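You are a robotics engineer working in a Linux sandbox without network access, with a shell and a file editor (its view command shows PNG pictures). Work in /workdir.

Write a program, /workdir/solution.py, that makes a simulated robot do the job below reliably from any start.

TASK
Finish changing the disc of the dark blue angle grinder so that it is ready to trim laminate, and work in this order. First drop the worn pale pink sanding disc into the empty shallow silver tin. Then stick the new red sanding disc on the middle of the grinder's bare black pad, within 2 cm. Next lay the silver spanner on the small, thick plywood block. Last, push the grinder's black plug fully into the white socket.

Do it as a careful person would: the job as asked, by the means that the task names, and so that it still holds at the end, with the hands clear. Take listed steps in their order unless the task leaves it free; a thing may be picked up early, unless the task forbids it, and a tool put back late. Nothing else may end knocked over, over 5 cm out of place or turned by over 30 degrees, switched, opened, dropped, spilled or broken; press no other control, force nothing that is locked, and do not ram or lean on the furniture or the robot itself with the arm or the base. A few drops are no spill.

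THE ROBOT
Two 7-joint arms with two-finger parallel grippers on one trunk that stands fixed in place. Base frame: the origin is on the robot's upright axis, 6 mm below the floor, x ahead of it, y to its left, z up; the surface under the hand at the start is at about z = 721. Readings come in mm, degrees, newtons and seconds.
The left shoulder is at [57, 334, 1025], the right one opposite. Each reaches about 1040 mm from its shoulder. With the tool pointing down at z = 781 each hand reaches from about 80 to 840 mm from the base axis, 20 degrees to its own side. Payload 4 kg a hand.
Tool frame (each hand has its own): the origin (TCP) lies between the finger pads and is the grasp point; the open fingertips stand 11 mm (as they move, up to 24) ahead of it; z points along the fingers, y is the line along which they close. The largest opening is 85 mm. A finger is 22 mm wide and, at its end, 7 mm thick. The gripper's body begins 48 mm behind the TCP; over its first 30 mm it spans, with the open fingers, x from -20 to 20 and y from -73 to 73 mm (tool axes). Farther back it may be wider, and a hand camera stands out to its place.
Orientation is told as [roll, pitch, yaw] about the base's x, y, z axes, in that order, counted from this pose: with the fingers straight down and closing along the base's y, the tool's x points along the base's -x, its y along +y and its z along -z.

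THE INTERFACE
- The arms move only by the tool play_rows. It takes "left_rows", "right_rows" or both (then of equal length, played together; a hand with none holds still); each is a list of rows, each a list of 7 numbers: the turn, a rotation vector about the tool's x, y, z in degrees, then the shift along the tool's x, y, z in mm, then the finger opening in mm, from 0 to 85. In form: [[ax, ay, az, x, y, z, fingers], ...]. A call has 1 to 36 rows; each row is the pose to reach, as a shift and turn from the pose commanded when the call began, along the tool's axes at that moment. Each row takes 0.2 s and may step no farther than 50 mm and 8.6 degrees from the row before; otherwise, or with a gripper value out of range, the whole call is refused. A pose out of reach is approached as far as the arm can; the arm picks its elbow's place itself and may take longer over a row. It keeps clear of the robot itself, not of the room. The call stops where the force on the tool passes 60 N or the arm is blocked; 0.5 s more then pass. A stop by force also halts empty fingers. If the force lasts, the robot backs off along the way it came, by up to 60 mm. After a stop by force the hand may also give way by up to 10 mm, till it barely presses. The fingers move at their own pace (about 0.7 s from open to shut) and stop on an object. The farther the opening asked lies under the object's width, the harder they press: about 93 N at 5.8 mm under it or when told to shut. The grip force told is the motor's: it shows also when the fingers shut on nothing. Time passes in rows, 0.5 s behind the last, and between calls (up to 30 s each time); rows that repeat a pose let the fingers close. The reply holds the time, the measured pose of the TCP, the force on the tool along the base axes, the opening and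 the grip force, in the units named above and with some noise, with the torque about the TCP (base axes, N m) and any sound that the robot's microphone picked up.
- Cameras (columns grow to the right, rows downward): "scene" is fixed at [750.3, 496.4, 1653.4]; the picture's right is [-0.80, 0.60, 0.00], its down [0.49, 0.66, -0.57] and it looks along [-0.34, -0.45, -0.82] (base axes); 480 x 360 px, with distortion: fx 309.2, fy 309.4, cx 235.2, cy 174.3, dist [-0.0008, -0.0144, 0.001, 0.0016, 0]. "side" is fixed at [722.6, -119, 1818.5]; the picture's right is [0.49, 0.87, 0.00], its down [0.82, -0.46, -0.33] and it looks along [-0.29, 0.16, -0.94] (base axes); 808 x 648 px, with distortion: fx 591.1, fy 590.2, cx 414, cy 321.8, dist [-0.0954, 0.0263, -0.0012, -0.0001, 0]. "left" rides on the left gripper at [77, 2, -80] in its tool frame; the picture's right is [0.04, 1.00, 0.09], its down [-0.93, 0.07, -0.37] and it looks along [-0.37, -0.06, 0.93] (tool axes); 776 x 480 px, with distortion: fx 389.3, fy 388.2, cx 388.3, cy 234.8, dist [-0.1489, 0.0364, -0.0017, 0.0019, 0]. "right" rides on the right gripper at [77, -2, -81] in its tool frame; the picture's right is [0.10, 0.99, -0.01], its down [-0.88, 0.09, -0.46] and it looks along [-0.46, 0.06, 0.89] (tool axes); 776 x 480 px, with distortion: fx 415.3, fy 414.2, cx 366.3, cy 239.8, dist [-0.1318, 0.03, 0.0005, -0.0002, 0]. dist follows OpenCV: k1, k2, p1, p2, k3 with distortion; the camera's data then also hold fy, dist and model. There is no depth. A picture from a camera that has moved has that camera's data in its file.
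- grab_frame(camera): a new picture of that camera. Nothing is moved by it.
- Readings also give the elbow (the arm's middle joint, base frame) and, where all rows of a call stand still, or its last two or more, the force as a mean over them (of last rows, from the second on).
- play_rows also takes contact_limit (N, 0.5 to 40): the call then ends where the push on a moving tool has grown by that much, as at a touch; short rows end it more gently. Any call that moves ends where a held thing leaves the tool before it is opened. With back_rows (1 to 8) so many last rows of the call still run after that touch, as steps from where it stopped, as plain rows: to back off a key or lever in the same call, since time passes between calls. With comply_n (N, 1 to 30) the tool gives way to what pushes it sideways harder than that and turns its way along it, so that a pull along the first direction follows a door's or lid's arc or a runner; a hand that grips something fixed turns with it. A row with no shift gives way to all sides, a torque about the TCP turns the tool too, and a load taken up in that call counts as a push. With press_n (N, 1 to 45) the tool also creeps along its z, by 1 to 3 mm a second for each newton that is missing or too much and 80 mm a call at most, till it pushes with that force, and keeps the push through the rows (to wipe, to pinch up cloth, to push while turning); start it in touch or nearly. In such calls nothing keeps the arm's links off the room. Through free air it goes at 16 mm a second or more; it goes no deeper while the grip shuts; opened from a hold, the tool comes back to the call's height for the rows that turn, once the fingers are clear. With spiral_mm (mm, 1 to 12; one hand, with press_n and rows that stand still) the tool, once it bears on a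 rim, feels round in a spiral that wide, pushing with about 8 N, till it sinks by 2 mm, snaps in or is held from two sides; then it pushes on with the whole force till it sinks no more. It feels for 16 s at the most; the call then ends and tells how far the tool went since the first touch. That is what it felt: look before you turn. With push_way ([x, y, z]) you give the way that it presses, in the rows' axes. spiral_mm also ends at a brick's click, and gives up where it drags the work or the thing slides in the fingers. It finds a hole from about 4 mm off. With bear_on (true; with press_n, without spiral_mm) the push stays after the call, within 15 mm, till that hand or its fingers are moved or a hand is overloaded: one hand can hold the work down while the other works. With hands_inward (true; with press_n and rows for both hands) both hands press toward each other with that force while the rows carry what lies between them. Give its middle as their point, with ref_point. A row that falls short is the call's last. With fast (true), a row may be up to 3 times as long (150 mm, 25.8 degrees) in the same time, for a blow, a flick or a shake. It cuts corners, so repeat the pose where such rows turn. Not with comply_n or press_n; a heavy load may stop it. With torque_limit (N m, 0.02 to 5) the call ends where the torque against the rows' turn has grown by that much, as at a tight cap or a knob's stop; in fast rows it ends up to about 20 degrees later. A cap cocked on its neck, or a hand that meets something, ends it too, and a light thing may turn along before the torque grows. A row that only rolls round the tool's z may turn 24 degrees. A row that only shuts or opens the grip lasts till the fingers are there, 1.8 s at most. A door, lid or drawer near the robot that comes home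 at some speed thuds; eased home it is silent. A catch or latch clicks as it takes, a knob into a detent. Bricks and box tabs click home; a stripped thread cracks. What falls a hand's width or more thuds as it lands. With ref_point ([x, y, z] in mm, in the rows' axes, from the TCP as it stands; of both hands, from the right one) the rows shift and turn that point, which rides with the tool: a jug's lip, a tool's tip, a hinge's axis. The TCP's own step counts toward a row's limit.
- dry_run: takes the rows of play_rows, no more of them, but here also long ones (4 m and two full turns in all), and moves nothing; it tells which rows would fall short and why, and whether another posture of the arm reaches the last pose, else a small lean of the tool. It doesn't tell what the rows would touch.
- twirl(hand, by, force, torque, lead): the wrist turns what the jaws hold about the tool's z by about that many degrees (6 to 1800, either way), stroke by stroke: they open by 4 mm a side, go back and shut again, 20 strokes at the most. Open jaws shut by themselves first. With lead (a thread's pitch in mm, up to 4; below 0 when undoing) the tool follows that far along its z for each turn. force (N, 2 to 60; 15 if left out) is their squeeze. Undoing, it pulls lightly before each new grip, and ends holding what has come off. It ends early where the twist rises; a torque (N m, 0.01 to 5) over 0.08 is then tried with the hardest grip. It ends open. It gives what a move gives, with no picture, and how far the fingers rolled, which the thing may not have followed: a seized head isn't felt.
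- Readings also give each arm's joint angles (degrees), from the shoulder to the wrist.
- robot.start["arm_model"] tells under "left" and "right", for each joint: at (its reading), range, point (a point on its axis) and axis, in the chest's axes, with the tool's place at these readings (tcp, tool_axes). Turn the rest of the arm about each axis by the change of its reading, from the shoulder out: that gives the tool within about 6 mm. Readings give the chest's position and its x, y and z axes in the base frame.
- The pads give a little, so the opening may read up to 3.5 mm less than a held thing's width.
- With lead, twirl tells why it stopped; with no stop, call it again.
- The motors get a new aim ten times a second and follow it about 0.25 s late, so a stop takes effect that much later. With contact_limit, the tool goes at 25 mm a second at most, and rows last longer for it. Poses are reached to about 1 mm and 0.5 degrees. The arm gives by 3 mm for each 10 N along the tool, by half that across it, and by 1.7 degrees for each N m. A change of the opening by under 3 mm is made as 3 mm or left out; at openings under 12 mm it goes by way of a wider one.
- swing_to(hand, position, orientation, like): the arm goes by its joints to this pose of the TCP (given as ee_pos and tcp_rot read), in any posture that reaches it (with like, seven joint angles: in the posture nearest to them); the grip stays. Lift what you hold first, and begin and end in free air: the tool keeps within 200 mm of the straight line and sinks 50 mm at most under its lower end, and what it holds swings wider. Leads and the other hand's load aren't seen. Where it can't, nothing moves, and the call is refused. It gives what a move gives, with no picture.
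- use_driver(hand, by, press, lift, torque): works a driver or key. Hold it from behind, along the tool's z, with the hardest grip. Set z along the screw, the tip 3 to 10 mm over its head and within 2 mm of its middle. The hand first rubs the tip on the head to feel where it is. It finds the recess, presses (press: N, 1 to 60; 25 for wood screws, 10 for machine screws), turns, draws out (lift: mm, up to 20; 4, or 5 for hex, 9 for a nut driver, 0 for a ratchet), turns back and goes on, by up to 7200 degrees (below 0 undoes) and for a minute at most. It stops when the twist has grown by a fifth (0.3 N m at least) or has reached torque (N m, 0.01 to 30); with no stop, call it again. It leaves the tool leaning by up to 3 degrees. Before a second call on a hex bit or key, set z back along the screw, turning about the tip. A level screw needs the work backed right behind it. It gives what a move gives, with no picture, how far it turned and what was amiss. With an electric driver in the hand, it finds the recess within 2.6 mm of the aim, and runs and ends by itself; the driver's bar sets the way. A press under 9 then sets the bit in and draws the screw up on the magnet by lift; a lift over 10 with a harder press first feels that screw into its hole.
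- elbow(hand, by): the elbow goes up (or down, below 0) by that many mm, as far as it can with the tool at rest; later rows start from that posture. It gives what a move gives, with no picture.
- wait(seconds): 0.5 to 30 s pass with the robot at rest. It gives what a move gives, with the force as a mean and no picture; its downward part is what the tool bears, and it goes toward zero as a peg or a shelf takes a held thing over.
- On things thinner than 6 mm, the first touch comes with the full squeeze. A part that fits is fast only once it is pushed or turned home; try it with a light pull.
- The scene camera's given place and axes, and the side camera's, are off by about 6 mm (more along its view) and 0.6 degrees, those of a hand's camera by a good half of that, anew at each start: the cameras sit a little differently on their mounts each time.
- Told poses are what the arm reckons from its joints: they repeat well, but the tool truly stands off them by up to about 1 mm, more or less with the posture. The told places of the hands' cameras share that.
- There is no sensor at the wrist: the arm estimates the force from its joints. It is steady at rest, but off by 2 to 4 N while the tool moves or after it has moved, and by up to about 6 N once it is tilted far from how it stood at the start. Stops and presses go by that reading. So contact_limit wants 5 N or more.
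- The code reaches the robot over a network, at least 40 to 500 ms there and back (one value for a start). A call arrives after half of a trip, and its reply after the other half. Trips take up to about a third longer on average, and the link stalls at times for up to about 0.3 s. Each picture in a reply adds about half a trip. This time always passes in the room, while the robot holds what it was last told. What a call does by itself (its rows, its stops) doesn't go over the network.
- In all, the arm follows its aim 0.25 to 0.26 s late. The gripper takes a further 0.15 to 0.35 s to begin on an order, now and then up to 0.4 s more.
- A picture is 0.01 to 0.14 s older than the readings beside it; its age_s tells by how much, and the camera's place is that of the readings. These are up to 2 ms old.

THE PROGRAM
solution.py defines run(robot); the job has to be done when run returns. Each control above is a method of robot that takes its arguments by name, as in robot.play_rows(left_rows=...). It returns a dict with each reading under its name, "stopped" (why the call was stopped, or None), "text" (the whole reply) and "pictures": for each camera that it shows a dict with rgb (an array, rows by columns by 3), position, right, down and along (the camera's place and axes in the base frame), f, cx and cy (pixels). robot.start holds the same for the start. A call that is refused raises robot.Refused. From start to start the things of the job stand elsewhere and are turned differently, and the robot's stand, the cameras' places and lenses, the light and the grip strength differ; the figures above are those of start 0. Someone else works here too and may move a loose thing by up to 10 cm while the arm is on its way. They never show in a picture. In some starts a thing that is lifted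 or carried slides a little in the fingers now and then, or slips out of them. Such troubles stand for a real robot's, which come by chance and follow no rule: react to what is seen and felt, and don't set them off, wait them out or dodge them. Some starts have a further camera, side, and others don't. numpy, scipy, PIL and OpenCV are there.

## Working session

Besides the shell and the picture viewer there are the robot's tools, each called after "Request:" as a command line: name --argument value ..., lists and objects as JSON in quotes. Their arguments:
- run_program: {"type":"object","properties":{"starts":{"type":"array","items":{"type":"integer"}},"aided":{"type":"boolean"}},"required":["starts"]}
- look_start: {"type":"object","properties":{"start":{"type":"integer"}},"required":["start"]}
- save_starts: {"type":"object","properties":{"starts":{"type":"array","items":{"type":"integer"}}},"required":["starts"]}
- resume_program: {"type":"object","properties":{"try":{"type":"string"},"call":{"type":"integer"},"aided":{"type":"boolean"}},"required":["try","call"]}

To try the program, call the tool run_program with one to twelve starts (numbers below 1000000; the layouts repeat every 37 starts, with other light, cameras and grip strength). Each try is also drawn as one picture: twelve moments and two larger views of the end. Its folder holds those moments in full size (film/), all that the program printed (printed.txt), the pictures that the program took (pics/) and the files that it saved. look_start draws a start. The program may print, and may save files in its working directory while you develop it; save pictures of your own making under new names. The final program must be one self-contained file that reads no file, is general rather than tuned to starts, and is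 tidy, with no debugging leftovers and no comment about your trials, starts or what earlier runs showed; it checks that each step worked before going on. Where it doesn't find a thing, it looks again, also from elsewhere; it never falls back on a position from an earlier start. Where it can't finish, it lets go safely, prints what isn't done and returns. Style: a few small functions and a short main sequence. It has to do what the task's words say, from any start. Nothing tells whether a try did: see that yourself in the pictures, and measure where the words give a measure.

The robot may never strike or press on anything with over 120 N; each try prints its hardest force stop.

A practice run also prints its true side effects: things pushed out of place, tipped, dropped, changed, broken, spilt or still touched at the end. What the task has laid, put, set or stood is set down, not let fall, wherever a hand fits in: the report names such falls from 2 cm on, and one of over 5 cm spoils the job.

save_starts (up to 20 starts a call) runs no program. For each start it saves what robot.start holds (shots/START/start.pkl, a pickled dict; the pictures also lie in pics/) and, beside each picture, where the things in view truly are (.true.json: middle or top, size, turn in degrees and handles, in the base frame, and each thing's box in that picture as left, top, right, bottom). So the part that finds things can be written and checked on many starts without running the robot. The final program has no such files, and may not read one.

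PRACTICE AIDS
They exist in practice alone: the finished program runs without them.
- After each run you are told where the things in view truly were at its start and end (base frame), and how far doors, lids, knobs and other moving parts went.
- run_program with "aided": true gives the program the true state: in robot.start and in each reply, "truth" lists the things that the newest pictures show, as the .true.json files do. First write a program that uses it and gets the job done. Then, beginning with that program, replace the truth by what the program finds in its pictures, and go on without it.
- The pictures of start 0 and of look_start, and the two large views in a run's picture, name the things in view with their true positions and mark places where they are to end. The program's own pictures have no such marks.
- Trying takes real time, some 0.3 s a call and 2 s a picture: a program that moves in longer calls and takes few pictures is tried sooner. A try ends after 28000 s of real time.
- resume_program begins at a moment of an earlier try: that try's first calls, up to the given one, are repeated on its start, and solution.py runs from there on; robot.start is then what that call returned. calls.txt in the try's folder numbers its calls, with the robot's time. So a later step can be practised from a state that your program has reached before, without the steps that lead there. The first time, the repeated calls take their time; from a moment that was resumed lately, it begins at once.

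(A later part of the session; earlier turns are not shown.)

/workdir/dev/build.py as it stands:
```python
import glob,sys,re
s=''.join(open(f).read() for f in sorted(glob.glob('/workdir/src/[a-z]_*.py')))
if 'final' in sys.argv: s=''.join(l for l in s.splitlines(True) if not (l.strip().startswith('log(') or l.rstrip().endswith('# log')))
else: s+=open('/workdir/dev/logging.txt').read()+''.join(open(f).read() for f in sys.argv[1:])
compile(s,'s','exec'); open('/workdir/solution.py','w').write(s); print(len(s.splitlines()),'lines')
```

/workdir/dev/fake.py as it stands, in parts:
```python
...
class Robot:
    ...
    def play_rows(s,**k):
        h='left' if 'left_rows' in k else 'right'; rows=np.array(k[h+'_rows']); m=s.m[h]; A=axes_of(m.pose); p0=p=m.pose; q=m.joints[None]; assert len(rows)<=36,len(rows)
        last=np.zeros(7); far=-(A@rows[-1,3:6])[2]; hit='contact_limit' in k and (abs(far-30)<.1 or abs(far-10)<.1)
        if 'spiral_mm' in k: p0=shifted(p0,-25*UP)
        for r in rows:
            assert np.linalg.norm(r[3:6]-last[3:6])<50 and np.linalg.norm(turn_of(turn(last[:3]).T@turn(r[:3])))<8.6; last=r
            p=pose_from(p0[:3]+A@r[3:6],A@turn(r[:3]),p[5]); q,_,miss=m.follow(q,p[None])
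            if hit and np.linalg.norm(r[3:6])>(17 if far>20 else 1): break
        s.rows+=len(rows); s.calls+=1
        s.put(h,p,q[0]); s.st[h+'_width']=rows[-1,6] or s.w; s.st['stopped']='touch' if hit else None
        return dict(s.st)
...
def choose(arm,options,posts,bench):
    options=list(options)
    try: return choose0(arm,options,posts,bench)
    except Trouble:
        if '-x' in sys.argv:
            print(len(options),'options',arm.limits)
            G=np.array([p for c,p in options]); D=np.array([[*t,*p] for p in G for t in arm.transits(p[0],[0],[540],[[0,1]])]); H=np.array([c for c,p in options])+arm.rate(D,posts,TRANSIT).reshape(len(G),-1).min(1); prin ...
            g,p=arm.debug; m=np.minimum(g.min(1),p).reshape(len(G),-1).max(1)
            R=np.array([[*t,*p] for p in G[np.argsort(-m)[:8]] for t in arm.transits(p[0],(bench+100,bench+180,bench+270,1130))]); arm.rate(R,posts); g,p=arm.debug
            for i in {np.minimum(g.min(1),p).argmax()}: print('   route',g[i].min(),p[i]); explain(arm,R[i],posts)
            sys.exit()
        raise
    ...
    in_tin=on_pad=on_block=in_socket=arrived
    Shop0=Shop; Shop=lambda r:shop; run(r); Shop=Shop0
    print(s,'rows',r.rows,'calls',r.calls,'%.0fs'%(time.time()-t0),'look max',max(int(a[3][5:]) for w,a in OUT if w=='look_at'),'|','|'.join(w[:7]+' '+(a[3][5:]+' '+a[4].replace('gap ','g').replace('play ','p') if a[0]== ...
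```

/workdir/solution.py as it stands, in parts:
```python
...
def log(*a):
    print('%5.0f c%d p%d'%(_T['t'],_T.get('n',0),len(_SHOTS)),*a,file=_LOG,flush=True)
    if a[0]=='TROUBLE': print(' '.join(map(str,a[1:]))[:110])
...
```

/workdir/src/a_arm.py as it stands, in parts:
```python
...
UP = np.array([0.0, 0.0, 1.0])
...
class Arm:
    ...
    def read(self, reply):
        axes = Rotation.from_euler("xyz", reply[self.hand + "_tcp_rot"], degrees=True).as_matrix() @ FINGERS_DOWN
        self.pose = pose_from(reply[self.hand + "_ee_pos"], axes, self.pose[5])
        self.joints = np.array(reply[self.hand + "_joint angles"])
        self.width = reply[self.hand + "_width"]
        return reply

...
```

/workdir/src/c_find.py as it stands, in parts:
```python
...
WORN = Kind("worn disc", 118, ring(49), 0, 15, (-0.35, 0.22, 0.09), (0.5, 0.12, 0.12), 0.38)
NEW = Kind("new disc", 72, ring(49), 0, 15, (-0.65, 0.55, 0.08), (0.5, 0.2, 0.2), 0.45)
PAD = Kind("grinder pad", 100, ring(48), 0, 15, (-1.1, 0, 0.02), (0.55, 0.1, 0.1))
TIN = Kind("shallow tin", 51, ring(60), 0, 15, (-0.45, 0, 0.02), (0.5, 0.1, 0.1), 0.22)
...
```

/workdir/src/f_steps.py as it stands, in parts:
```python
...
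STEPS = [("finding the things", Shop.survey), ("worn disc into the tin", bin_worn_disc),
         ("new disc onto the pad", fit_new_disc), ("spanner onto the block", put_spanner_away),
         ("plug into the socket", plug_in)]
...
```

```bash
cd /workdir/dev; export OMP_NUM_THREADS=1 OPENBLAS_NUM_THREADS=1; python3 - <<'E'
s=open('fake.py').read()
s=s.replace("        if '-x' in sys.argv:","        if '-k' in sys.argv: sys.argv.remove('-k')\n        elif '-x' in sys.argv:").replace("s.st['stopped']=","s.st['heard']='snap'; s.st['stopped']=")
s=s.replace("    Shop0=Shop;","    if '-s' in sys.argv:\n        STEPS[1]=STEPS[2]=STEPS[4]=STEPS[0]; shop.things[WORN]=shop.things[WORN]._replace(place=shop.things[TIN].place-45*UP); shop.things[NEW]=shop.things[NEW]._replace(place=shop.things[PAD].place+UP)\n    Shop0=Shop;")
open('fake.py','w').write(s)
E
python3 fake.py 3 -s -v -x -k | grep -vE "look_at|park|disc" | cut -c1-200
```

```text
432 options [[-175. -126. -175.    2. -175. -117. -175.]
 [ 175.  126.  175.  145.  175.  117.  175.]]Traceback (most recent call last):
  File "/workdir/src/f_steps.py", line 201, in take_spanner
    above, low = shop.approach(arm, kind, plan, 48)
                 ~~~~~~~~~~~~~^^^^^^^^^^^^^^^^^^^^^
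  File "/workdir/src/e_shop.py", line 162, in approach
    poses = self.travel(arm, plan(thing), None if arm.load else kind)
  File "/workdir/src/e_shop.py", line 96, in travel
    transit, poses = arm.choose(options, self.obstacles(arm, *but), self.bench)
                     ~~~~~~~~~~^^^^^^^^^^^^^^^^^^^^^^^^^^^^^^^^^^^^^^^^^^^^^^^^
  File "/workdir/dev/fake.py", line 43, in choose
    try: return choose0(arm,options,posts,bench)
                ~~~~~~~^^^^^^^^^^^^^^^^^^^^^^^^^
  File "/workdir/src/a_arm.py", line 259, in choose
    raise NoWay(f"the {self.hand} arm has no free way there")
NoWay: the left arm has no free way there

During handling of the above exception, another exception occurred:

Traceback (most recent call last):
  File "/workdir/dev/fake.py", line 43, in choose
    try: return choose0(arm,options,posts,bench)
                ~~~~~~~^^^^^^^^^^^^^^^^^^^^^^^^^
  File "/workdir/src/a_arm.py", line 259, in choose
    raise NoWay(f"the {self.hand} arm has no free way there")
NoWay: the left arm has no free way there

During handling of the above exception, another exception occurred:

Traceback (most recent call last):
  File "/workdir/dev/fake.py", line 99, in <module>
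    Shop0=Shop; Shop=lambda r:shop; run(r); Shop=Shop0
                                    ~~~^^^
  File "/workdir/src/f_steps.py", line 381, in run
    step(shop)
    ~~~~^^^^^^
  File "/workdir/src/f_steps.py", line 356, in put_spanner_away
    bring(shop, shop.left, SPANNER, take_spanner, lay_spanner, on_block)
    ~~~~~^^^^^^^^^^^^^^^^^^^^^^^^^^^^^^^^^^^^^^^^^^^^^^^^^^^^^^^^^^^^^^^
  File "/workdir/src/f_steps.py", line 330, in bring
    take(shop, arm, kind)
    ~~~~^^^^^^^^^^^^^^^^^
  File "/workdir/src/f_steps.py", line 203, in take_spanner
    drag_spanner(shop, arm)
    ~~~~~~~~~~~~^^^^^^^^^^^
  File "/workdir/src/f_steps.py", line 184, in drag_spanner
    _, (_, hold) = arm.choose(holds, posts, shop.bench)
                   ~~~~~~~~~~^^^^^^^^^^^^^^^^^^^^^^^^^^
  File "/workdir/dev/fake.py", line 48, in choose
    G=np.array([p for c,p in options]); D=np.array([[*t,*p] for p in G for t in arm.transits(p[0],[0],[540],[[0,1]])]); H=np.array([c for c,p in options])+arm.rate(D,posts,TRANSIT).reshape(len(G),-1).min(1); print('hopes',np.sort(H)[:8].round())
                                                                                ~~~~~~~~~~~~^^^^^^^^^^^^^^^^^^^^^^^^
  File "/workdir/src/a_arm.py", line 226, in transits
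    lane = np.array([start, end]) * [0, 1, 1, lean, lean, 1] + [x, aside, 0, 0, 0, 0]
           ~~~~~~~~~~~~~~~~~~~~~~~~~~~~~~~~~~~~~~~~~~~~~~~~~~^~~~~~~~~~~~~~~~~~~~~~~~
ValueError: setting an array element with a sequence. The requested array has an inhomogeneous shape after 1 dimensions. The detected shape was (6,) + inhomogeneous part.
```

```bash
cd /workdir/dev; export OMP_NUM_THREADS=1 OPENBLAS_NUM_THREADS=1; sed -i 's/arm.transits(p\[0\],\[0\],\[540\],\[\[0,1\]\])/arm.transits(p[0],[0],[0],[540],[[0,1]])/; s/print(len(options),.options.,arm.limits)/print(len(options),"options",{tuple(by_point(p[-1],-TIP*UP)[:2].round().tolist()) for c,p in options})/' fake.py; python3 fake.py 3 -s -v -x -k | grep -vE "look_at|park|disc" | cut -c1-200
```

```text
432 options {(760.0, 61.0), (819.0, 131.0), (767.0, 101.0), (798.0, 127.0), (819.0, 181.0), (760.0, 81.0), (781.0, 174.0), (780.0, 117.0)}
hopes [  273. 10317. 10467. 10584. 10591. 10599. 10667. 10680.]
   route -38.76605796813965 3.921959333402215
      leg 0 [713.  33. 951.   7. -19.  20.] gap,ball,post (31, 5, 13) [ 695.  175. 1062. 1112.   79.] miss 0 [ 17.  60. -50.  43.  60.  82. 110.] minq2 60
      leg 1 [713.  33. 951.   7. -19.  20.] gap,ball,post (31, 5, 13) [ 695.  175. 1062. 1112.   79.] miss 0 [ 17.  60. -50.  43.  60.  82. 110.] minq2 60
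      leg 2 [757.  82. 915.  -1.  -7.  84.] gap,ball,post (-29, 15, 13) [ 695.  175. 1062. 1112.   79.] miss 0 [ 17.  72. -48.  12.  48.  94.  71.] minq2 60
      leg 3 [757.  82. 915.  -1.  -7.  84.] gap,ball,post (-29, 15, 13) [ 695.  175. 1062. 1112.   79.] miss 0 [ 17.  72. -48.  12.  48.  94.  71.] minq2 72
      leg 4 [757.  82. 915.  -1.  -7.  84.] gap,ball,post (-29, 15, 13) [ 695.  175. 1062. 1112.   79.] miss 0 [ 17.  72. -48.  12.  48.  94.  71.] minq2 72
      leg 5 [757.  82. 843.  -1.  -7.  84.] gap,ball,post (-32, 16, 13) [ 695.  175. 1062. 1112.   79.] miss 0 [ 12.  73. -48.  26.  48.  82.  64.] minq2 71
```

```bash
cd /workdir/dev; export OMP_NUM_THREADS=1 OPENBLAS_NUM_THREADS=1; python3 build.py; (timeout 560 python3 fake.py -s -m0 > /tmp/g1 2>&1 & timeout 560 python3 fake.py -s -m3 > /tmp/g2 2>&1; wait); wc -l /tmp/g1 /tmp/g2; cat /tmp/g1 /tmp/g2 | grep -E "drag|Not|bring" | sed 's/rows.*look max//' | cut -c1-200
```

```text
1210 lines
  38 /tmp/g1
  40 /tmp/g2
  78 total
spanner [824. 134.] 3  126 | bring !spanner|reach_o 151 g10 (5) p10|drag ![-71. -84.   0.]|lay_spa 124 g-0 (12) p9
spanner [744. 204.] 5  65 | reach_o 87 g3 (13) p6|drag ![-95. -55.   0.]
spanner [662. 187.] Not done: spanner onto the block, s (the left arm has no free way there).
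10  54 | take_sp 164 g2 (13) p13|bring !spanner|put_bac 77 g1 (0) p15|bring !spanner|bring !spanner|bring !spanner|bring !spanner|bring !spanner
spanner [788. 111.] 13  106 | drag ![-95. -55.   0.]|lay_spa 82 g4 (6) p36
spanner [797. -27.] 35  92 | drag ![-108.  -19.    0.]|lay_spa 78 g3 (6) p27
spanner [792. 129.] Not done: spanner onto the block, s (the left arm has no free way there).
3  120 | bring !spanner|take_sp 112 g10 (11) p16|bring !spanner|put_bac 92 g2 (0) p18|bring !spanner|take_sp 188 g5 (12) p5|bring !spanner|put_bac 91 g2 (0) p17|bring !spanner
spanner [875. 187.] 5  100 | reach_o 98 g7 (13) p11|drag ![-108.  -19.    0.]|take_sp 86 g5 (13) p36|lay_spa 108 g3 (6) p15
spanner [751. 172.] Not done: spanner onto the block, s (the left arm has no free way there).
12  113 | take_sp 127 g3 (13) p15|bring !spanner|put_bac 79 g-0 (0) p17|take_sp 89 g15 (13) p34|bring !spanner|put_bac 67 g-0 (0) p35|take_sp 194 g6 (13) p9|bring !spanner|put_bac 73 g-0 (0) p10|take_
spanner [814.  77.] Not done: spanner onto the block, s (the left arm has no free way there).
24  96 | take_sp 204 g-0 (14) p4|bring !spanner|put_bac 67 g4 (0) p35|bring !spanner|bring !spanner|bring !spanner|bring !spanner|bring !spanner
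spanner [ 810. -109.] 30  157 | reach_o 74 g10 (13) p17|drag ![-95.  55.   0.]
spanner [663. 197.] 32  53 | reach_o 162 g-0 (13) p17|drag ![-71. -84.   0.]
spanner [726. -52.] 35  100 | drag ![-108.   19.    0.]
```

Request:
run_program --starts '[40,74,75,76,78,80,81,82,84,86,87,88]' --aided true

```text
start 40: the program ran to its end; ended at 866 s after 320 calls; force stops 0; side effects: none; picture: runs/029_start40/film.png
truly, at the start (base frame, mm): used sanding disc middle [591.0, -128.0, 923.0], turned 93.0 degrees; shallow tin middle [796.0, -109.0, 825.0], turned -94.0 degrees; new coarse disc middle [570.0, 77.0, 878.0], turned 93.0 degrees; grinder pad face top [747.0, 400.0, 904.0], turned 93.0 degrees; spanner middle [819.0, 72.0, 802.0], turned -96.0 degrees; plywood block middle [508.0, 190.0, 807.0], turned -176.0 degrees; grinder plug middle [524.0, -239.0, 821.0], turned 36.0 degrees; socket middle [459.0, -459.0, 832.0], turned 93.0 degrees; glue spreader middle [695.0, 175.0, 1098.0], turned 164.0 degrees; wood stain tin middle [614.0, -121.0, 860.0], turned 93.0 degrees; cut-off glue bottle middle [695.0, 175.0, 948.0], turned 139.0 degrees; grinder cord middle [455.0, 258.0, 806.0]; small wax polish tin middle [570.0, 77.0, 838.0], turned 93.0 degrees; claw hammer middle [643.0, -449.0, 814.0], turned 100.0 degrees; grinder switch middle [646.0, 358.0, 830.0], slid to 0.0 (shut 0.0, open 12.0); angle grinder middle [620.0, 393.0, 836.0], turned 3.0 degrees
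truly, at the end (base frame, mm): used sanding disc middle [798.0, -122.0, 803.0], turned 95.0 degrees; shallow tin middle [795.0, -129.0, 825.0], turned -96.0 degrees; new coarse disc middle [746.0, 401.0, 905.0], turned 93.0 degrees; grinder pad face top [747.0, 400.0, 904.0], turned 94.0 degrees; spanner middle [506.0, 189.0, 820.0], turned -175.0 degrees; plywood block middle [508.0, 191.0, 807.0], turned -177.0 degrees; grinder plug middle [459.0, -459.0, 846.0], turned 93.0 degrees; socket middle [459.0, -459.0, 832.0], turned 93.0 degrees; angle grinder middle [620.0, 393.0, 836.0], turned 3.0 degrees; grinder switch middle [646.0, 359.0, 830.0], slid to 0.0 (shut 0.0, open 12.0); grinder cord middle [460.0, 237.0, 806.0]; glue spreader middle [695.0, 175.0, 1098.0], turned 164.0 degrees; claw hammer middle [643.0, -449.0, 814.0], turned 100.0 degrees; grinder pad middle [747.0, 400.0, 898.0], turned to 0.5 degrees (shut 0.0, open 360.0); flat file middle [683.0, 519.0, 800.0], turned -174.0 degrees
truly, parts that move: grinder switch slides from 0 (shut) to 12 (open) mm: 0 at the start, 0 to 0 on the way, 0 at the end; grinder pad turns from 0 (shut) to 360 (open) degrees: 0 at the start, 0 to 0.5 on the way, 0.5 at the end
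spanner the left arm has no free way there
spanner the fingers did not land where they should
spanner the fingers missed the spanner
spanner the fingers missed the spanner

start 74: the program ran to its end; ended at 403 s after 178 calls; force stops 0; side effects: none; picture: runs/029_start74/film.png
truly, at the start (base frame, mm): used sanding disc middle [503.0, -62.0, 835.0], turned 97.0 degrees; shallow tin middle [728.0, -24.0, 746.0], turned -179.0 degrees; new coarse disc middle [473.0, 122.0, 788.0], turned 97.0 degrees; grinder pad face top [616.0, 422.0, 817.0], turned 97.0 degrees; spanner middle [671.0, 134.0, 725.0], turned -13.0 degrees; plywood block middle [378.0, 264.0, 729.0], turned -35.0 degrees; grinder plug middle [484.0, -459.0, 741.0], turned 147.0 degrees; socket middle [400.0, -367.0, 751.0], turned 97.0 degrees; glue spreader middle [553.0, 275.0, 986.0], turned 149.0 degrees; claw hammer middle [565.0, -349.0, 735.0], turned 104.0 degrees; cut-off glue bottle middle [553.0, 275.0, 853.0], turned 124.0 degrees; wood stain tin middle [522.0, -55.0, 778.0], turned 97.0 degrees; laminate chip middle [641.0, -248.0, 722.0], turned -122.0 degrees; amber screw tub middle [686.0, -180.0, 759.0], turned 71.0 degrees; small wax polish tin middle [473.0, 122.0, 754.0], turned 97.0 degrees; grinder cord middle [357.0, 254.0, 731.0]
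truly, at the end (base frame, mm): used sanding disc middle [732.0, -24.0, 726.0], turned 76.0 degrees; shallow tin middle [728.0, -24.0, 746.0], turned -179.0 degrees; new coarse disc middle [613.0, 420.0, 818.0], turned 50.0 degrees; grinder pad face top [616.0, 422.0, 817.0], turned 97.0 degrees; spanner middle [380.0, 265.0, 741.0], turned -34.0 degrees; plywood block middle [378.0, 264.0, 729.0], turned -35.0 degrees; grinder plug middle [400.0, -367.0, 765.0], turned 97.0 degrees; socket middle [400.0, -367.0, 751.0], turned 97.0 degrees; glue spreader middle [553.0, 275.0, 986.0], turned 149.0 degrees; cut-off glue bottle middle [553.0, 275.0, 853.0], turned 124.0 degrees; grinder pad middle [616.0, 422.0, 811.0], turned to 0.1 degrees (shut 0.0, open 360.0); angle grinder middle [501.0, 409.0, 756.0], turned 7.0 degrees; grinder switch middle [527.0, 379.0, 750.0], slid to 0.0 (shut 0.0, open 10.0); flat file middle [549.0, 495.0, 723.0], turned -171.0 degrees
truly, parts that move: grinder pad turns from 0 (shut) to 360 (open) degrees: 0 at the start, -0.3 to 0.2 on the way, 0.1 at the end; grinder switch slides from 0 (shut) to 10 (open) mm: 0 at the start, 0 to 0 on the way, 0 at the end

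start 75: the program ran to its end; ended at 758 s after 260 calls; force stops 0; side effects: none; picture: runs/029_start75/film.png
truly, at the start (base frame, mm): used sanding disc middle [540.0, -113.0, 821.0], turned 89.0 degrees; shallow tin middle [757.0, -128.0, 734.0], turned 75.0 degrees; new coarse disc middle [536.0, 71.0, 777.0], turned 89.0 degrees; grinder pad face top [716.0, 343.0, 804.0], turned 89.0 degrees; spanner middle [680.0, 30.0, 714.0], turned 13.0 degrees; plywood block middle [442.0, 202.0, 719.0], turned 84.0 degrees; grinder plug middle [438.0, -158.0, 730.0], turned 142.0 degrees; socket middle [399.0, -395.0, 739.0], turned 89.0 degrees; wood stain tin middle [560.0, -108.0, 765.0], turned 89.0 degrees; claw hammer middle [562.0, -400.0, 725.0], turned 96.0 degrees; glue spreader middle [706.0, 200.0, 977.0], turned 149.0 degrees; laminate chip middle [651.0, -297.0, 711.0], turned 141.0 degrees; small wax polish tin middle [536.0, 71.0, 743.0], turned 89.0 degrees; cut-off glue bottle middle [706.0, 200.0, 843.0], turned 124.0 degrees; amber screw tub middle [769.0, -270.0, 747.0], turned 76.0 degrees; grinder cord middle [418.0, 286.0, 712.0]
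truly, at the end (base frame, mm): used sanding disc middle [760.0, -129.0, 714.0], turned 101.0 degrees; shallow tin middle [757.0, -128.0, 734.0], turned 75.0 degrees; new coarse disc middle [715.0, 346.0, 805.0], turned 29.0 degrees; grinder pad face top [716.0, 343.0, 804.0], turned 89.0 degrees; spanner middle [443.0, 190.0, 731.0], turned -98.0 degrees; plywood block middle [442.0, 202.0, 719.0], turned 84.0 degrees; grinder plug middle [417.0, -93.0, 727.0], turned -63.0 degrees; socket middle [399.0, -395.0, 739.0], turned 89.0 degrees; glue spreader middle [706.0, 200.0, 977.0], turned 149.0 degrees
truly, parts that move: grinder pad turns from 0 (shut) to 360 (open) degrees: 0 at the start, -0.2 to 0.6 on the way, 0.6 at the end; grinder switch slides from 0 (shut) to 10 (open) mm: 0 at the start, 0 to 0 on the way, 0 at the end
spanner stopped in row 4 (left hand): the held thing left the tool; the commanded pose is now the measured one
plug the pins did not find the holes
plug the right arm has no free way there
plug stopped in row 2 (left hand): the arm was blocked; the commanded pose is now the measured one
Not done: plug into the socket (stopped in row 3 (left hand): the arm was blocked; the commanded pose is now the measured one).

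start 76: the program ran to its end; ended at 913 s after 351 calls; force stops 0; side effects: none; picture: runs/029_start76/film.png
truly, at the start (base frame, mm): used sanding disc middle [535.0, -134.0, 818.0], turned 95.0 degrees; shallow tin middle [741.0, -133.0, 731.0], turned 175.0 degrees; new coarse disc middle [512.0, 46.0, 776.0], turned 95.0 degrees; grinder pad face top [660.0, 334.0, 801.0], turned 95.0 degrees; spanner middle [718.0, 35.0, 711.0], turned -149.0 degrees; plywood block middle [437.0, 188.0, 715.0], turned -44.0 degrees; grinder plug middle [488.0, -203.0, 727.0], turned -20.0 degrees; socket middle [425.0, -427.0, 736.0], turned 95.0 degrees; glue spreader middle [652.0, 144.0, 963.0], turned 103.0 degrees; cut-off glue bottle middle [652.0, 144.0, 835.0], turned 78.0 degrees; grinder pad middle [660.0, 334.0, 795.0], turned to 0.0 degrees (shut 0.0, open 360.0); grinder switch middle [572.0, 295.0, 735.0], slid to 0.0 (shut 0.0, open 10.0); angle grinder middle [548.0, 325.0, 741.0], turned 5.0 degrees; small wax polish tin middle [512.0, 46.0, 741.0], turned 95.0 degrees; grinder cord middle [383.0, 215.0, 716.0]; wood stain tin middle [554.0, -127.0, 762.0], turned 95.0 degrees
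truly, at the end (base frame, mm): used sanding disc middle [782.0, -133.0, 712.0], turned 105.0 degrees; shallow tin middle [780.0, -131.0, 731.0], turned 175.0 degrees; new coarse disc middle [674.0, 328.0, 801.0], turned 139.0 degrees; grinder pad face top [660.0, 334.0, 801.0], turned 91.0 degrees; spanner middle [438.0, 187.0, 726.0], turned -59.0 degrees; plywood block middle [437.0, 188.0, 715.0], turned -44.0 degrees; grinder plug middle [490.0, -204.0, 727.0], turned -21.0 degrees; socket middle [425.0, -427.0, 736.0], turned 95.0 degrees; glue spreader middle [652.0, 144.0, 963.0], turned 103.0 degrees; grinder pad middle [660.0, 334.0, 795.0], turned to -4.2 degrees (shut 0.0, open 360.0)
truly, parts that move: grinder pad turns from 0 (shut) to 360 (open) degrees: 0 at the start, -4.2 to 0 on the way, -4.2 at the end; grinder switch slides from 0 (shut) to 10 (open) mm: 0 at the start, 0 to 0 on the way, 0 at the end
worn disc the right arm has no free way there
plug the pins did not find the holes
plug the pins did not find the holes
plug the pins did not find the holes
plug the pins did not find the holes
plug the pins did not find the holes
Not done: plug into the socket (the pins did not find the holes).

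start 78: the program ran to its end; ended at 474 s after 185 calls; force stops 0; side effects: none; picture: runs/029_start78/film.png
truly, at the start (base frame, mm): used sanding disc middle [522.0, -124.0, 813.0], turned 87.0 degrees; shallow tin middle [724.0, -160.0, 726.0], turned -99.0 degrees; new coarse disc middle [525.0, 59.0, 773.0], turned 87.0 degrees; grinder pad face top [715.0, 324.0, 796.0], turned 87.0 degrees; spanner middle [680.0, 11.0, 705.0], turned 47.0 degrees; plywood block middle [484.0, 191.0, 710.0], turned 165.0 degrees; grinder plug middle [434.0, -454.0, 722.0], turned -166.0 degrees; socket middle [370.0, -401.0, 731.0], turned 87.0 degrees; glue spreader middle [713.0, 212.0, 950.0], turned 146.0 degrees; cut-off glue bottle middle [713.0, 212.0, 825.0], turned 121.0 degrees; small wax polish tin middle [525.0, 59.0, 737.0], turned 87.0 degrees; grinder switch middle [621.0, 298.0, 730.0], slid to 0.0 (shut 0.0, open 10.0); angle grinder middle [602.0, 331.0, 736.0], turned -3.0 degrees; grinder pad middle [715.0, 324.0, 791.0], turned to 0.0 degrees (shut 0.0, open 360.0); wood stain tin middle [542.0, -121.0, 757.0], turned 87.0 degrees; claw hammer middle [533.0, -412.0, 717.0], turned 93.0 degrees
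truly, at the end (base frame, mm): used sanding disc middle [727.0, -160.0, 707.0], turned 99.0 degrees; shallow tin middle [724.0, -160.0, 726.0], turned -99.0 degrees; new coarse disc middle [718.0, 322.0, 797.0], turned 137.0 degrees; grinder pad face top [715.0, 324.0, 796.0], turned 86.0 degrees; spanner middle [485.0, 190.0, 721.0], turned 165.0 degrees; plywood block middle [484.0, 191.0, 710.0], turned 165.0 degrees; grinder plug middle [370.0, -401.0, 745.0], turned -94.0 degrees; socket middle [370.0, -401.0, 731.0], turned 87.0 degrees; glue spreader middle [713.0, 212.0, 950.0], turned 146.0 degrees
truly, parts that move: grinder switch slides from 0 (shut) to 10 (open) mm: 0 at the start, 0 to 0 on the way, 0 at the end; grinder pad turns from 0 (shut) to 360 (open) degrees: 0 at the start, -1.1 to 0 on the way, -0.7 at the end
new disc it found no way there; nothing moved

start 80: the program ran to its end; ended at 604 s after 263 calls; force stops 0; side effects: none; picture: runs/029_start80/film.png
truly, at the start (base frame, mm): used sanding disc middle [540.0, -166.0, 839.0], turned 85.0 degrees; shallow tin middle [783.0, -145.0, 750.0], turned -10.0 degrees; new coarse disc middle [548.0, 21.0, 793.0], turned 85.0 degrees; grinder pad face top [750.0, 287.0, 822.0], turned 85.0 degrees; spanner middle [648.0, -81.0, 729.0], turned -104.0 degrees; plywood block middle [518.0, 165.0, 734.0], turned 39.0 degrees; grinder plug middle [422.0, -293.0, 746.0], turned -14.0 degrees; socket middle [376.0, -444.0, 756.0], turned 85.0 degrees; glue spreader middle [710.0, 124.0, 972.0], turned 163.0 degrees; wood stain tin middle [560.0, -163.0, 782.0], turned 85.0 degrees; grinder cord middle [440.0, 202.0, 733.0]; small wax polish tin middle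 [548.0, 21.0, 759.0], turned 85.0 degrees; claw hammer middle [543.0, -461.0, 739.0], turned 92.0 degrees; cut-off glue bottle middle [710.0, 124.0, 848.0], turned 138.0 degrees; laminate chip middle [635.0, -364.0, 726.0], turned -168.0 degrees; amber screw tub middle [707.0, -307.0, 763.0], turned 129.0 degrees
truly, at the end (base frame, mm): used sanding disc middle [785.0, -145.0, 730.0], turned 105.0 degrees; shallow tin middle [784.0, -144.0, 750.0], turned -10.0 degrees; new coarse disc middle [760.0, 286.0, 822.0], turned 145.0 degrees; grinder pad face top [750.0, 287.0, 822.0], turned 85.0 degrees; spanner middle [529.0, 178.0, 745.0], turned 41.0 degrees; plywood block middle [518.0, 165.0, 734.0], turned 39.0 degrees; grinder plug middle [376.0, -444.0, 769.0], turned -95.0 degrees; socket middle [376.0, -444.0, 756.0], turned 85.0 degrees; claw hammer middle [543.0, -461.0, 739.0], turned 92.0 degrees
truly, parts that move: grinder switch slides from 0 (shut) to 11 (open) mm: 0 at the start, 0 to 0 on the way, 0 at the end; grinder pad turns from 0 (shut) to 360 (open) degrees: 0 at the start, 0 to 0.1 on the way, 0.1 at the end

start 81: the program ran to its end; ended at 544 s after 197 calls; force stops 0; side effects: none; picture: runs/029_start81/film.png
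truly, at the start (base frame, mm): used sanding disc middle [538.0, -132.0, 814.0], turned 94.0 degrees; shallow tin middle [771.0, -134.0, 727.0], turned 3.0 degrees; new coarse disc middle [516.0, 48.0, 766.0], turned 94.0 degrees; grinder pad face top [668.0, 332.0, 797.0], turned 94.0 degrees; spanner middle [701.0, 16.0, 707.0], turned -135.0 degrees; plywood block middle [478.0, 222.0, 711.0], turned -168.0 degrees; grinder plug middle [475.0, -287.0, 724.0], turned -87.0 degrees; socket middle [424.0, -423.0, 732.0], turned 94.0 degrees; wood stain tin middle [556.0, -126.0, 758.0], turned 94.0 degrees; claw hammer middle [584.0, -413.0, 717.0], turned 101.0 degrees; glue spreader middle [701.0, 212.0, 941.0], turned 116.0 degrees; small wax polish tin middle [516.0, 48.0, 735.0], turned 94.0 degrees; amber screw tub middle [717.0, -248.0, 740.0], turned 64.0 degrees; laminate chip middle [673.0, -308.0, 704.0], turned 176.0 degrees; grinder cord middle [392.0, 219.0, 710.0]; cut-off glue bottle middle [701.0, 212.0, 822.0], turned 91.0 degrees
truly, at the end (base frame, mm): used sanding disc middle [775.0, -134.0, 708.0], turned 45.0 degrees; shallow tin middle [771.0, -134.0, 727.0], turned 3.0 degrees; new coarse disc middle [671.0, 332.0, 797.0], turned 145.0 degrees; grinder pad face top [668.0, 332.0, 797.0], turned 94.0 degrees; spanner middle [480.0, 223.0, 722.0], turned 13.0 degrees; plywood block middle [478.0, 222.0, 711.0], turned -168.0 degrees; grinder plug middle [424.0, -423.0, 746.0], turned -86.0 degrees; socket middle [424.0, -423.0, 732.0], turned 94.0 degrees; glue spreader middle [701.0, 212.0, 941.0], turned 116.0 degrees
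truly, parts that move: grinder pad turns from 0 (shut) to 360 (open) degrees: 0 at the start, -0.4 to 0.5 on the way, 0.5 at the end; grinder switch slides from 0 (shut) to 10 (open) mm: 0 at the start, 0 to 0 on the way, 0 at the end

start 82: the program ran to its end; ended at 429 s after 179 calls; force stops 0; side effects: none; picture: runs/029_start82/film.png
truly, at the start (base frame, mm): used sanding disc middle [575.0, -71.0, 888.0], turned 93.0 degrees; shallow tin middle [751.0, -70.0, 793.0], turned 92.0 degrees; new coarse disc middle [556.0, 129.0, 840.0], turned 93.0 degrees; grinder pad face top [731.0, 442.0, 870.0], turned 93.0 degrees; spanner middle [790.0, 136.0, 770.0], turned -149.0 degrees; plywood block middle [504.0, 266.0, 775.0], turned -136.0 degrees; grinder plug middle [458.0, -285.0, 788.0], turned 145.0 degrees; socket middle [443.0, -392.0, 799.0], turned 93.0 degrees; wood stain tin middle [597.0, -65.0, 827.0], turned 93.0 degrees; claw hammer middle [620.0, -384.0, 782.0], turned 100.0 degrees; small wax polish tin middle [556.0, 129.0, 803.0], turned 93.0 degrees; glue spreader middle [731.0, 323.0, 1066.0], turned 169.0 degrees; laminate chip middle [709.0, -266.0, 767.0], turned -164.0 degrees; grinder cord middle [438.0, 337.0, 775.0]; amber screw tub middle [768.0, -220.0, 807.0], turned 60.0 degrees; cut-off glue bottle middle [731.0, 323.0, 916.0], turned 144.0 degrees
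truly, at the end (base frame, mm): used sanding disc middle [751.0, -74.0, 771.0], turned 46.0 degrees; shallow tin middle [751.0, -70.0, 793.0], turned 92.0 degrees; new coarse disc middle [730.0, 444.0, 870.0], turned 41.0 degrees; grinder pad face top [731.0, 442.0, 870.0], turned 91.0 degrees; spanner middle [501.0, 261.0, 787.0], turned -135.0 degrees; plywood block middle [504.0, 265.0, 775.0], turned -136.0 degrees; grinder plug middle [443.0, -392.0, 813.0], turned 93.0 degrees; socket middle [443.0, -392.0, 799.0], turned 93.0 degrees; glue spreader middle [731.0, 323.0, 1066.0], turned 169.0 degrees; grinder cord middle [433.0, 305.0, 781.0]; angle grinder middle [607.0, 436.0, 804.0], turned 3.0 degrees; grinder switch middle [632.0, 403.0, 797.0], slid to 0.0 (shut 0.0, open 11.0); grinder pad middle [731.0, 442.0, 863.0], turned to -1.8 degrees (shut 0.0, open 360.0); cut-off glue bottle middle [731.0, 323.0, 916.0], turned 144.0 degrees; flat file middle [670.0, 512.0, 768.0], turned -179.0 degrees
truly, parts that move: grinder switch slides from 0 (shut) to 11 (open) mm: 0 at the start, 0 to 0 on the way, 0 at the end; grinder pad turns from 0 (shut) to 360 (open) degrees: 0 at the start, -1.8 to 0 on the way, -1.8 at the end

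start 84: the program ran to its end; ended at 431 s after 180 calls; force stops 0; side effects: none; picture: runs/029_start84/film.png
truly, at the start (base frame, mm): used sanding disc middle [495.0, -109.0, 832.0], turned 91.0 degrees; shallow tin middle [729.0, -60.0, 743.0], turned -159.0 degrees; new coarse disc middle [484.0, 78.0, 786.0], turned 91.0 degrees; grinder pad face top [658.0, 362.0, 815.0], turned 91.0 degrees; spanner middle [636.0, 92.0, 722.0], turned -142.0 degrees; plywood block middle [374.0, 187.0, 727.0], turned -98.0 degrees; grinder plug middle [422.0, -295.0, 739.0], turned 87.0 degrees; socket middle [360.0, -402.0, 749.0], turned 91.0 degrees; glue spreader middle [595.0, 243.0, 992.0], turned 130.0 degrees; cut-off glue bottle middle [595.0, 243.0, 855.0], turned 105.0 degrees; wood stain tin middle [515.0, -104.0, 775.0], turned 91.0 degrees; small wax polish tin middle [484.0, 78.0, 752.0], turned 91.0 degrees; grinder cord middle [384.0, 253.0, 733.0]; claw hammer middle [526.0, -402.0, 732.0], turned 98.0 degrees; grinder switch middle [565.0, 329.0, 747.0], slid to 0.0 (shut 0.0, open 11.0); grinder pad middle [658.0, 362.0, 809.0], turned to 0.0 degrees (shut 0.0, open 360.0)
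truly, at the end (base frame, mm): used sanding disc middle [723.0, -60.0, 723.0], turned 90.0 degrees; shallow tin middle [729.0, -60.0, 743.0], turned -159.0 degrees; new coarse disc middle [658.0, 360.0, 816.0], turned 42.0 degrees; grinder pad face top [658.0, 362.0, 815.0], turned 92.0 degrees; spanner middle [373.0, 185.0, 738.0], turned -97.0 degrees; plywood block middle [374.0, 187.0, 727.0], turned -98.0 degrees; grinder plug middle [360.0, -402.0, 763.0], turned 91.0 degrees; socket middle [360.0, -402.0, 749.0], turned 91.0 degrees; glue spreader middle [595.0, 243.0, 992.0], turned 130.0 degrees; cut-off glue bottle middle [595.0, 243.0, 855.0], turned 105.0 degrees; grinder pad middle [658.0, 362.0, 809.0], turned to 0.9 degrees (shut 0.0, open 360.0); angle grinder middle [542.0, 361.0, 754.0], turned 1.0 degrees; grinder switch middle [565.0, 329.0, 747.0], slid to 0.0 (shut 0.0, open 11.0); flat file middle [590.0, 438.0, 721.0], turned -176.0 degrees
truly, parts that move: grinder switch slides from 0 (shut) to 11 (open) mm: 0 at the start, 0 to 0 on the way, 0 at the end; grinder pad turns from 0 (shut) to 360 (open) degrees: 0 at the start, -0.6 to 0.9 on the way, 0.9 at the end

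start 86: the program ran to its end; ended at 519 s after 202 calls; force stops 0; side effects: none; picture: runs/029_start86/film.png
truly, at the start (base frame, mm): used sanding disc middle [530.0, -111.0, 834.0], turned 94.0 degrees; shallow tin middle [772.0, -104.0, 745.0], turned -106.0 degrees; new coarse disc middle [508.0, 75.0, 793.0], turned 94.0 degrees; grinder pad face top [663.0, 370.0, 817.0], turned 94.0 degrees; spanner middle [702.0, 85.0, 724.0], turned 72.0 degrees; plywood block middle [490.0, 216.0, 729.0], turned -31.0 degrees; grinder plug middle [430.0, -243.0, 741.0], turned -111.0 degrees; socket middle [414.0, -412.0, 751.0], turned 94.0 degrees; glue spreader middle [644.0, 195.0, 997.0], turned 88.0 degrees; wood stain tin middle [550.0, -104.0, 777.0], turned 94.0 degrees; cut-off glue bottle middle [644.0, 195.0, 858.0], turned 63.0 degrees; small wax polish tin middle [508.0, 75.0, 757.0], turned 94.0 degrees; claw hammer middle [580.0, -401.0, 735.0], turned 101.0 degrees; grinder cord middle [368.0, 236.0, 727.0]; amber screw tub middle [682.0, -243.0, 759.0], turned 96.0 degrees; laminate chip middle [658.0, -288.0, 721.0], turned 147.0 degrees
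truly, at the end (base frame, mm): used sanding disc middle [777.0, -104.0, 725.0], turned 104.0 degrees; shallow tin middle [772.0, -104.0, 745.0], turned -106.0 degrees; new coarse disc middle [658.0, 372.0, 818.0], turned 35.0 degrees; grinder pad face top [663.0, 370.0, 817.0], turned 96.0 degrees; spanner middle [494.0, 217.0, 741.0], turned -1.0 degrees; plywood block middle [490.0, 216.0, 729.0], turned -31.0 degrees; grinder plug middle [414.0, -412.0, 764.0], turned -86.0 degrees; socket middle [414.0, -412.0, 751.0], turned 94.0 degrees; glue spreader middle [644.0, 195.0, 997.0], turned 88.0 degrees; grinder pad middle [663.0, 370.0, 811.0], turned to 2.0 degrees (shut 0.0, open 360.0); angle grinder middle [548.0, 362.0, 756.0], turned 4.0 degrees; grinder switch middle [572.0, 331.0, 750.0], slid to 0.0 (shut 0.0, open 11.0); flat file middle [591.0, 442.0, 723.0], turned -173.0 degrees
truly, parts that move: grinder pad turns from 0 (shut) to 360 (open) degrees: 0 at the start, 0 to 2 on the way, 2 at the end; grinder switch slides from 0 (shut) to 11 (open) mm: 0 at the start, 0 to 0 on the way, 0 at the end

start 87: the program ran to its end; ended at 528 s after 234 calls; force stops 0; side effects: none; picture: runs/029_start87/film.png
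truly, at the start (base frame, mm): used sanding disc middle [570.0, -76.0, 935.0], turned 93.0 degrees; shallow tin middle [752.0, -95.0, 835.0], turned 175.0 degrees; new coarse disc middle [549.0, 132.0, 884.0], turned 93.0 degrees; grinder pad face top [729.0, 461.0, 915.0], turned 93.0 degrees; spanner middle [728.0, 132.0, 811.0], turned -101.0 degrees; plywood block middle [477.0, 265.0, 816.0], turned 83.0 degrees; grinder plug middle [435.0, -175.0, 829.0], turned -105.0 degrees; socket middle [435.0, -413.0, 843.0], turned 93.0 degrees; glue spreader middle [661.0, 260.0, 1120.0], turned 83.0 degrees; cut-off glue bottle middle [661.0, 260.0, 963.0], turned 58.0 degrees; small wax polish tin middle [549.0, 132.0, 845.0], turned 93.0 degrees; grinder cord middle [402.0, 305.0, 812.0]; wood stain tin middle [593.0, -70.0, 871.0], turned 93.0 degrees; grinder switch middle [626.0, 418.0, 840.0], slid to 0.0 (shut 0.0, open 12.0)
truly, at the end (base frame, mm): used sanding disc middle [756.0, -99.0, 812.0], turned 56.0 degrees; shallow tin middle [752.0, -95.0, 835.0], turned 175.0 degrees; new coarse disc middle [726.0, 460.0, 916.0], turned 64.0 degrees; grinder pad face top [729.0, 461.0, 915.0], turned 94.0 degrees; spanner middle [476.0, 260.0, 829.0], turned -96.0 degrees; plywood block middle [477.0, 265.0, 816.0], turned 83.0 degrees; grinder plug middle [435.0, -413.0, 857.0], turned -86.0 degrees; socket middle [435.0, -413.0, 843.0], turned 93.0 degrees; glue spreader middle [661.0, 260.0, 1120.0], turned 83.0 degrees; angle grinder middle [599.0, 453.0, 847.0], turned 3.0 degrees; grinder switch middle [626.0, 418.0, 840.0], slid to 0.0 (shut 0.0, open 12.0); cut-off glue bottle middle [661.0, 260.0, 963.0], turned 58.0 degrees; grinder cord middle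 [425.0, 279.0, 814.0]; grinder pad middle [729.0, 461.0, 909.0], turned to 0.6 degrees (shut 0.0, open 360.0); flat file middle [668.0, 559.0, 810.0], turned -175.0 degrees; claw hammer middle [622.0, -404.0, 823.0], turned 100.0 degrees
truly, parts that move: grinder switch slides from 0 (shut) to 12 (open) mm: 0 at the start, 0 to 0 on the way, 0 at the end; grinder pad turns from 0 (shut) to 360 (open) degrees: 0 at the start, -0.3 to 0.6 on the way, 0.6 at the end; spindle lock button slides from 0 (shut) to 4 (open) mm: -0 at the start, -0 to -0 on the way, -0 at the end

start 88: the program ran to its end; ended at 516 s after 192 calls; force stops 0; side effects: none; picture: runs/029_start88/film.png
truly, at the start (base frame, mm): used sanding disc middle [517.0, -96.0, 842.0], turned 94.0 degrees; shallow tin middle [688.0, -110.0, 751.0], turned 115.0 degrees; new coarse disc middle [496.0, 93.0, 792.0], turned 94.0 degrees; grinder pad face top [656.0, 392.0, 824.0], turned 94.0 degrees; spanner middle [723.0, 108.0, 730.0], turned 137.0 degrees; plywood block middle [403.0, 255.0, 735.0], turned 152.0 degrees; grinder plug middle [425.0, -89.0, 747.0], turned -30.0 degrees; socket middle [397.0, -402.0, 757.0], turned 94.0 degrees; glue spreader middle [595.0, 257.0, 993.0], turned 99.0 degrees; cut-off glue bottle middle [595.0, 257.0, 859.0], turned 74.0 degrees; small wax polish tin middle [496.0, 93.0, 759.0], turned 94.0 degrees; wood stain tin middle [537.0, -90.0, 784.0], turned 94.0 degrees; claw hammer middle [566.0, -392.0, 740.0], turned 101.0 degrees; grinder switch middle [563.0, 353.0, 755.0], slid to 0.0 (shut 0.0, open 11.0); grinder pad middle [656.0, 392.0, 818.0], turned to 0.0 degrees (shut 0.0, open 360.0); angle grinder middle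 [538.0, 384.0, 762.0], turned 4.0 degrees
truly, at the end (base frame, mm): used sanding disc middle [694.0, -111.0, 731.0], turned 104.0 degrees; shallow tin middle [689.0, -109.0, 751.0], turned 115.0 degrees; new coarse disc middle [662.0, 391.0, 825.0], turned 54.0 degrees; grinder pad face top [656.0, 392.0, 824.0], turned 94.0 degrees; spanner middle [406.0, 254.0, 747.0], turned -27.0 degrees; plywood block middle [403.0, 255.0, 735.0], turned 152.0 degrees; grinder plug middle [397.0, -403.0, 771.0], turned -86.0 degrees; socket middle [397.0, -402.0, 757.0], turned 94.0 degrees; glue spreader middle [595.0, 257.0, 993.0], turned 99.0 degrees; cut-off glue bottle middle [595.0, 257.0, 859.0], turned 74.0 degrees; grinder pad middle [656.0, 392.0, 818.0], turned to -0.1 degrees (shut 0.0, open 360.0); angle grinder middle [538.0, 384.0, 762.0], turned 4.0 degrees; grinder switch middle [563.0, 353.0, 755.0], slid to 0.0 (shut 0.0, open 11.0); flat file middle [605.0, 461.0, 728.0], turned -173.0 degrees
truly, parts that move: grinder switch slides from 0 (shut) to 11 (open) mm: 0 at the start, 0 to 0 on the way, 0 at the end; grinder pad turns from 0 (shut) to 360 (open) degrees: 0 at the start, -0.2 to 0 on the way, -0.1 at the end
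```

```bash
cd /workdir/dev; cat > /tmp/q.sh <<'E'
# q.sh RUN START regex-from N exclude
awk -v r="$3" '$0~r{f=1} f' /workdir/runs/$(printf %03d $1)_start$2/log.txt | grep -vE "${5:-zzzz}" | head -$4 | sed -E 's/stopped in row ([0-9]+) \([a-z]+ hand\): /r\1 /; s/the force on the tool changed.*/touch/; s/; the commanded.*//; s/np.float(32|64)//g; s/ +/ /g; s/\. / /g; s/\.\]/]/g' | cut -c1-170
E
cp /tmp/q.sh q.sh; sh q.sh 29 76 "in socket" 16 ; echo; sh q.sh 29 75 "in socket" 45 "flips|choose right.*cost [0-9]{1,2} "
```

```text
 486 c206 p62 in socket [ 63 223.3 -9.8] [-0.03 -0.11 0.99]
 489 c207 p62 choose right [ 485 -211 868 6 -2 -290] cost 9 gap 22 (0) play 26
 492 c209 p63 stayed plug [0 0.2] 0.91
 501 c212 p63 grasp [ 487.9 -206.8 752.9 6.3 -2 -289.5] w 33.3
 504 c213 p63 choose right [ 425 -428 839 -0 0 -265] cost 24 gap 29 (30) play 26
 507 c214 p63  right [ 424.1 -427.2 839.7 -0.4 0.4 -265.3] w 33.7 F [3.7, 1.1, 0.1] 
 507 c215 p63 truth grinder plug [488.0, -203.0, 727.0] -> [424.0, -427.0, 814.0] yaw 5.0 tilt 1
 507 c215 p63 load [ 424 -427.4 822.9] w 33.7
 507 c215 p64 in hand 0 [ 424 -427.4 822.9]
 527 c218 p64 spiral [-6.5 0.2 30.3]
 527 c218 p64 press [-6.5 0.2 30.3]
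 528 c219 p64 choose right [ 488 -207 823 6 -2 -289] cost 3 gap 22 (0) play 33
 532 c220 p64  right [ 489 -207.8 823.4 6.4 -2.4 -289.6] w 33.3 F [2.1, 1.3, 0.7] 
 543 c223 p64 TROUBLE plug the pins did not find the holes
 548 c226 p64 choose right [ 501 -273 910 5 1 -260] cost 4 gap 59 (5) play 46
 550 c228 p64 truth grinder plug [424.0, -427.0, 814.0] -> [489.0, -203.0, 727.0] yaw -21.0 tilt 5

 482 c174 p51 in socket [ 37.4 235.5 -10 ] [-0.08 -0.14 0.99]
 492 c177 p52 stayed plug [ 0 -0.1] 0.88
 503 c180 p52 grasp [ 435.4 -161.4 754.6 7.8 -4.8 -128.1] w 33.6
 509 c183 p52 truth grinder plug [438.0, -158.0, 730.0] -> [397.0, -394.0, 813.0] yaw 89.0 tilt 8
 509 c183 p52 load [ 398.4 -394.2 824.2] w 33.6
 509 c183 p53 in hand 0 [ 398.4 -394.2 824.2]
 517 c186 p53  right [ 401.4 -395.3 792.2 -0.2 -1.3 -181.3] w 33.6 F [1.3, -0.8, -1.0] r5 it sank and bears again, or is held from two sides
 517 c186 p53 spiral [ 2.7 -0.9 27.5]
 517 c186 p53 press [ 2.7 -0.9 27.5]
 530 c189 p53  right [ 435.9 -161.3 757.7 7.8 -5 -128.1] w 33.6 F [1.8, -1.1, 0.6] r35 touch
 534 c191 p53 TROUBLE plug the pins did not find the holes
 545 c196 p53 truth grinder plug [397.0, -394.0, 813.0] -> [449.0, -100.0, 732.0] yaw -179.0 tilt 90
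 560 c202 p57 find plug 4 [ 450.1 -108.4 732 ] 0.14 0.80 scale 0.97
 583 c210 p61 find plug 4 [ 449.6 -108.2 731.8] 0.26 0.86 scale 0.97
 583 c210 p61 in socket [ 50.3 286.3 -16.4] [ 0.02 -1 -0.01]
 588 c211 p61 TROUBLE plug the right arm has no free way there
 600 c215 p61 choose left [396 -63 905 -3 -4 -40] cost 7 gap 104 (5) play 28
 606 c217 p62 choose left [ 396 -153 905 3 -4 40] cost 3 gap 103 (5) play 38
 611 c219 p63 choose left [ 503 -153 905 3 4 140] cost 7 gap 51 (5) play 23
 616 c221 p64 choose left [503 -63 905 -3 4 220] cost 3 gap 51 (5) play 40
 621 c223 p65 find plug 4 [ 449.8 -110 732 ] 0.22 0.74 scale 0.97
 621 c223 p65 in socket [ 50.5 284.5 -16.2] [ 0.02 -1 0.03]
 626 c224 p65 choose left [ 411 -155 839 44 -38 -38] cost 257 gap -1 (0) play 8
 637 c227 p66 stayed plug [1.2 0.7] 0.55
 640 c228 p66 choose left [415 -49 905 -4 -3 300] cost 14 gap 48 (5) play 21
 653 c231 p67 choose left [ 396 -155 905 3 -4 40] cost 7 gap 74 (5) play 42
 664 c234 p68 choose left [ 503 -155 905 3 4 140] cost 7 gap 51 (5) play 22
 670 c236 p69 choose left [503 -65 905 -3 4 220] cost 3 gap 51 (5) play 40
 674 c238 p70 find plug 4 [ 449.9 -109.5 731.8] 0.21 0.82 scale 0.98
 679 c239 p70 choose left [ 411 -155 838 45 -38 -38] cost 257 gap -1 (0) play 9
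 691 c242 p71 stayed plug [2 0.4] 0.6
 699 c244 p71  left [ 434.8 -128.5 749.2 45 -38 -38.1] w 48.9 F [0.7, 0.9, 4.6] r23 touch
 701 c245 p71 grasp [ 432.9 -129.5 748.9 45.1 -38.4 -38.2] w 36.3
 704 c246 p71  left [ 436.6 -125.1 876.1 45 -38.2 -38.1] w 36.0 F [0.6, 0.4, 1.5] 
 704 c246 p71 choose left [ 379 -385 844 -20 -45 9] cost 124 gap 5 (4) play 6
 710 c248 p71 truth grinder plug [449.0, -100.0, 732.0] -> [400.0, -395.0, 811.0] yaw -89.0 tilt 10
 710 c248 p71 load [ 396.4 -395 825 ] w 36.0
 710 c248 p72 in hand 0 [ 396.4 -395 825 ]
 725 c251 p72  left [ 374.4 -384.4 800.1 -18.3 -45.7 5.7] w 35.7 F [-0.8, -0.1, 3.1] r5 it sank and bears again, or is held from two sides
 725 c251 p72 spiral [-4.6 1.5 31.8]
 725 c251 p72 press [-4.6 1.5 31.8]
 727 c252 p72  left [ 375.9 -382.5 801.7 -18.5 -44.2 6.4] w 34.8 F [0.1, -2.9, 2.0] r2 the arm was blocked
 727 c252 p72 TROUBLE plug r2 the arm was blocked
 730 c254 p72  left [ 376 -381.1 802.5 -18.7 -44 6.8] w 34.8 F [-0.3, -3.4, 1.6] r3 the arm was blocked
 730 c254 p72 choose left [ 433 -130 819 45 -38 -38] cost 29 gap 9 (0) play 13
```

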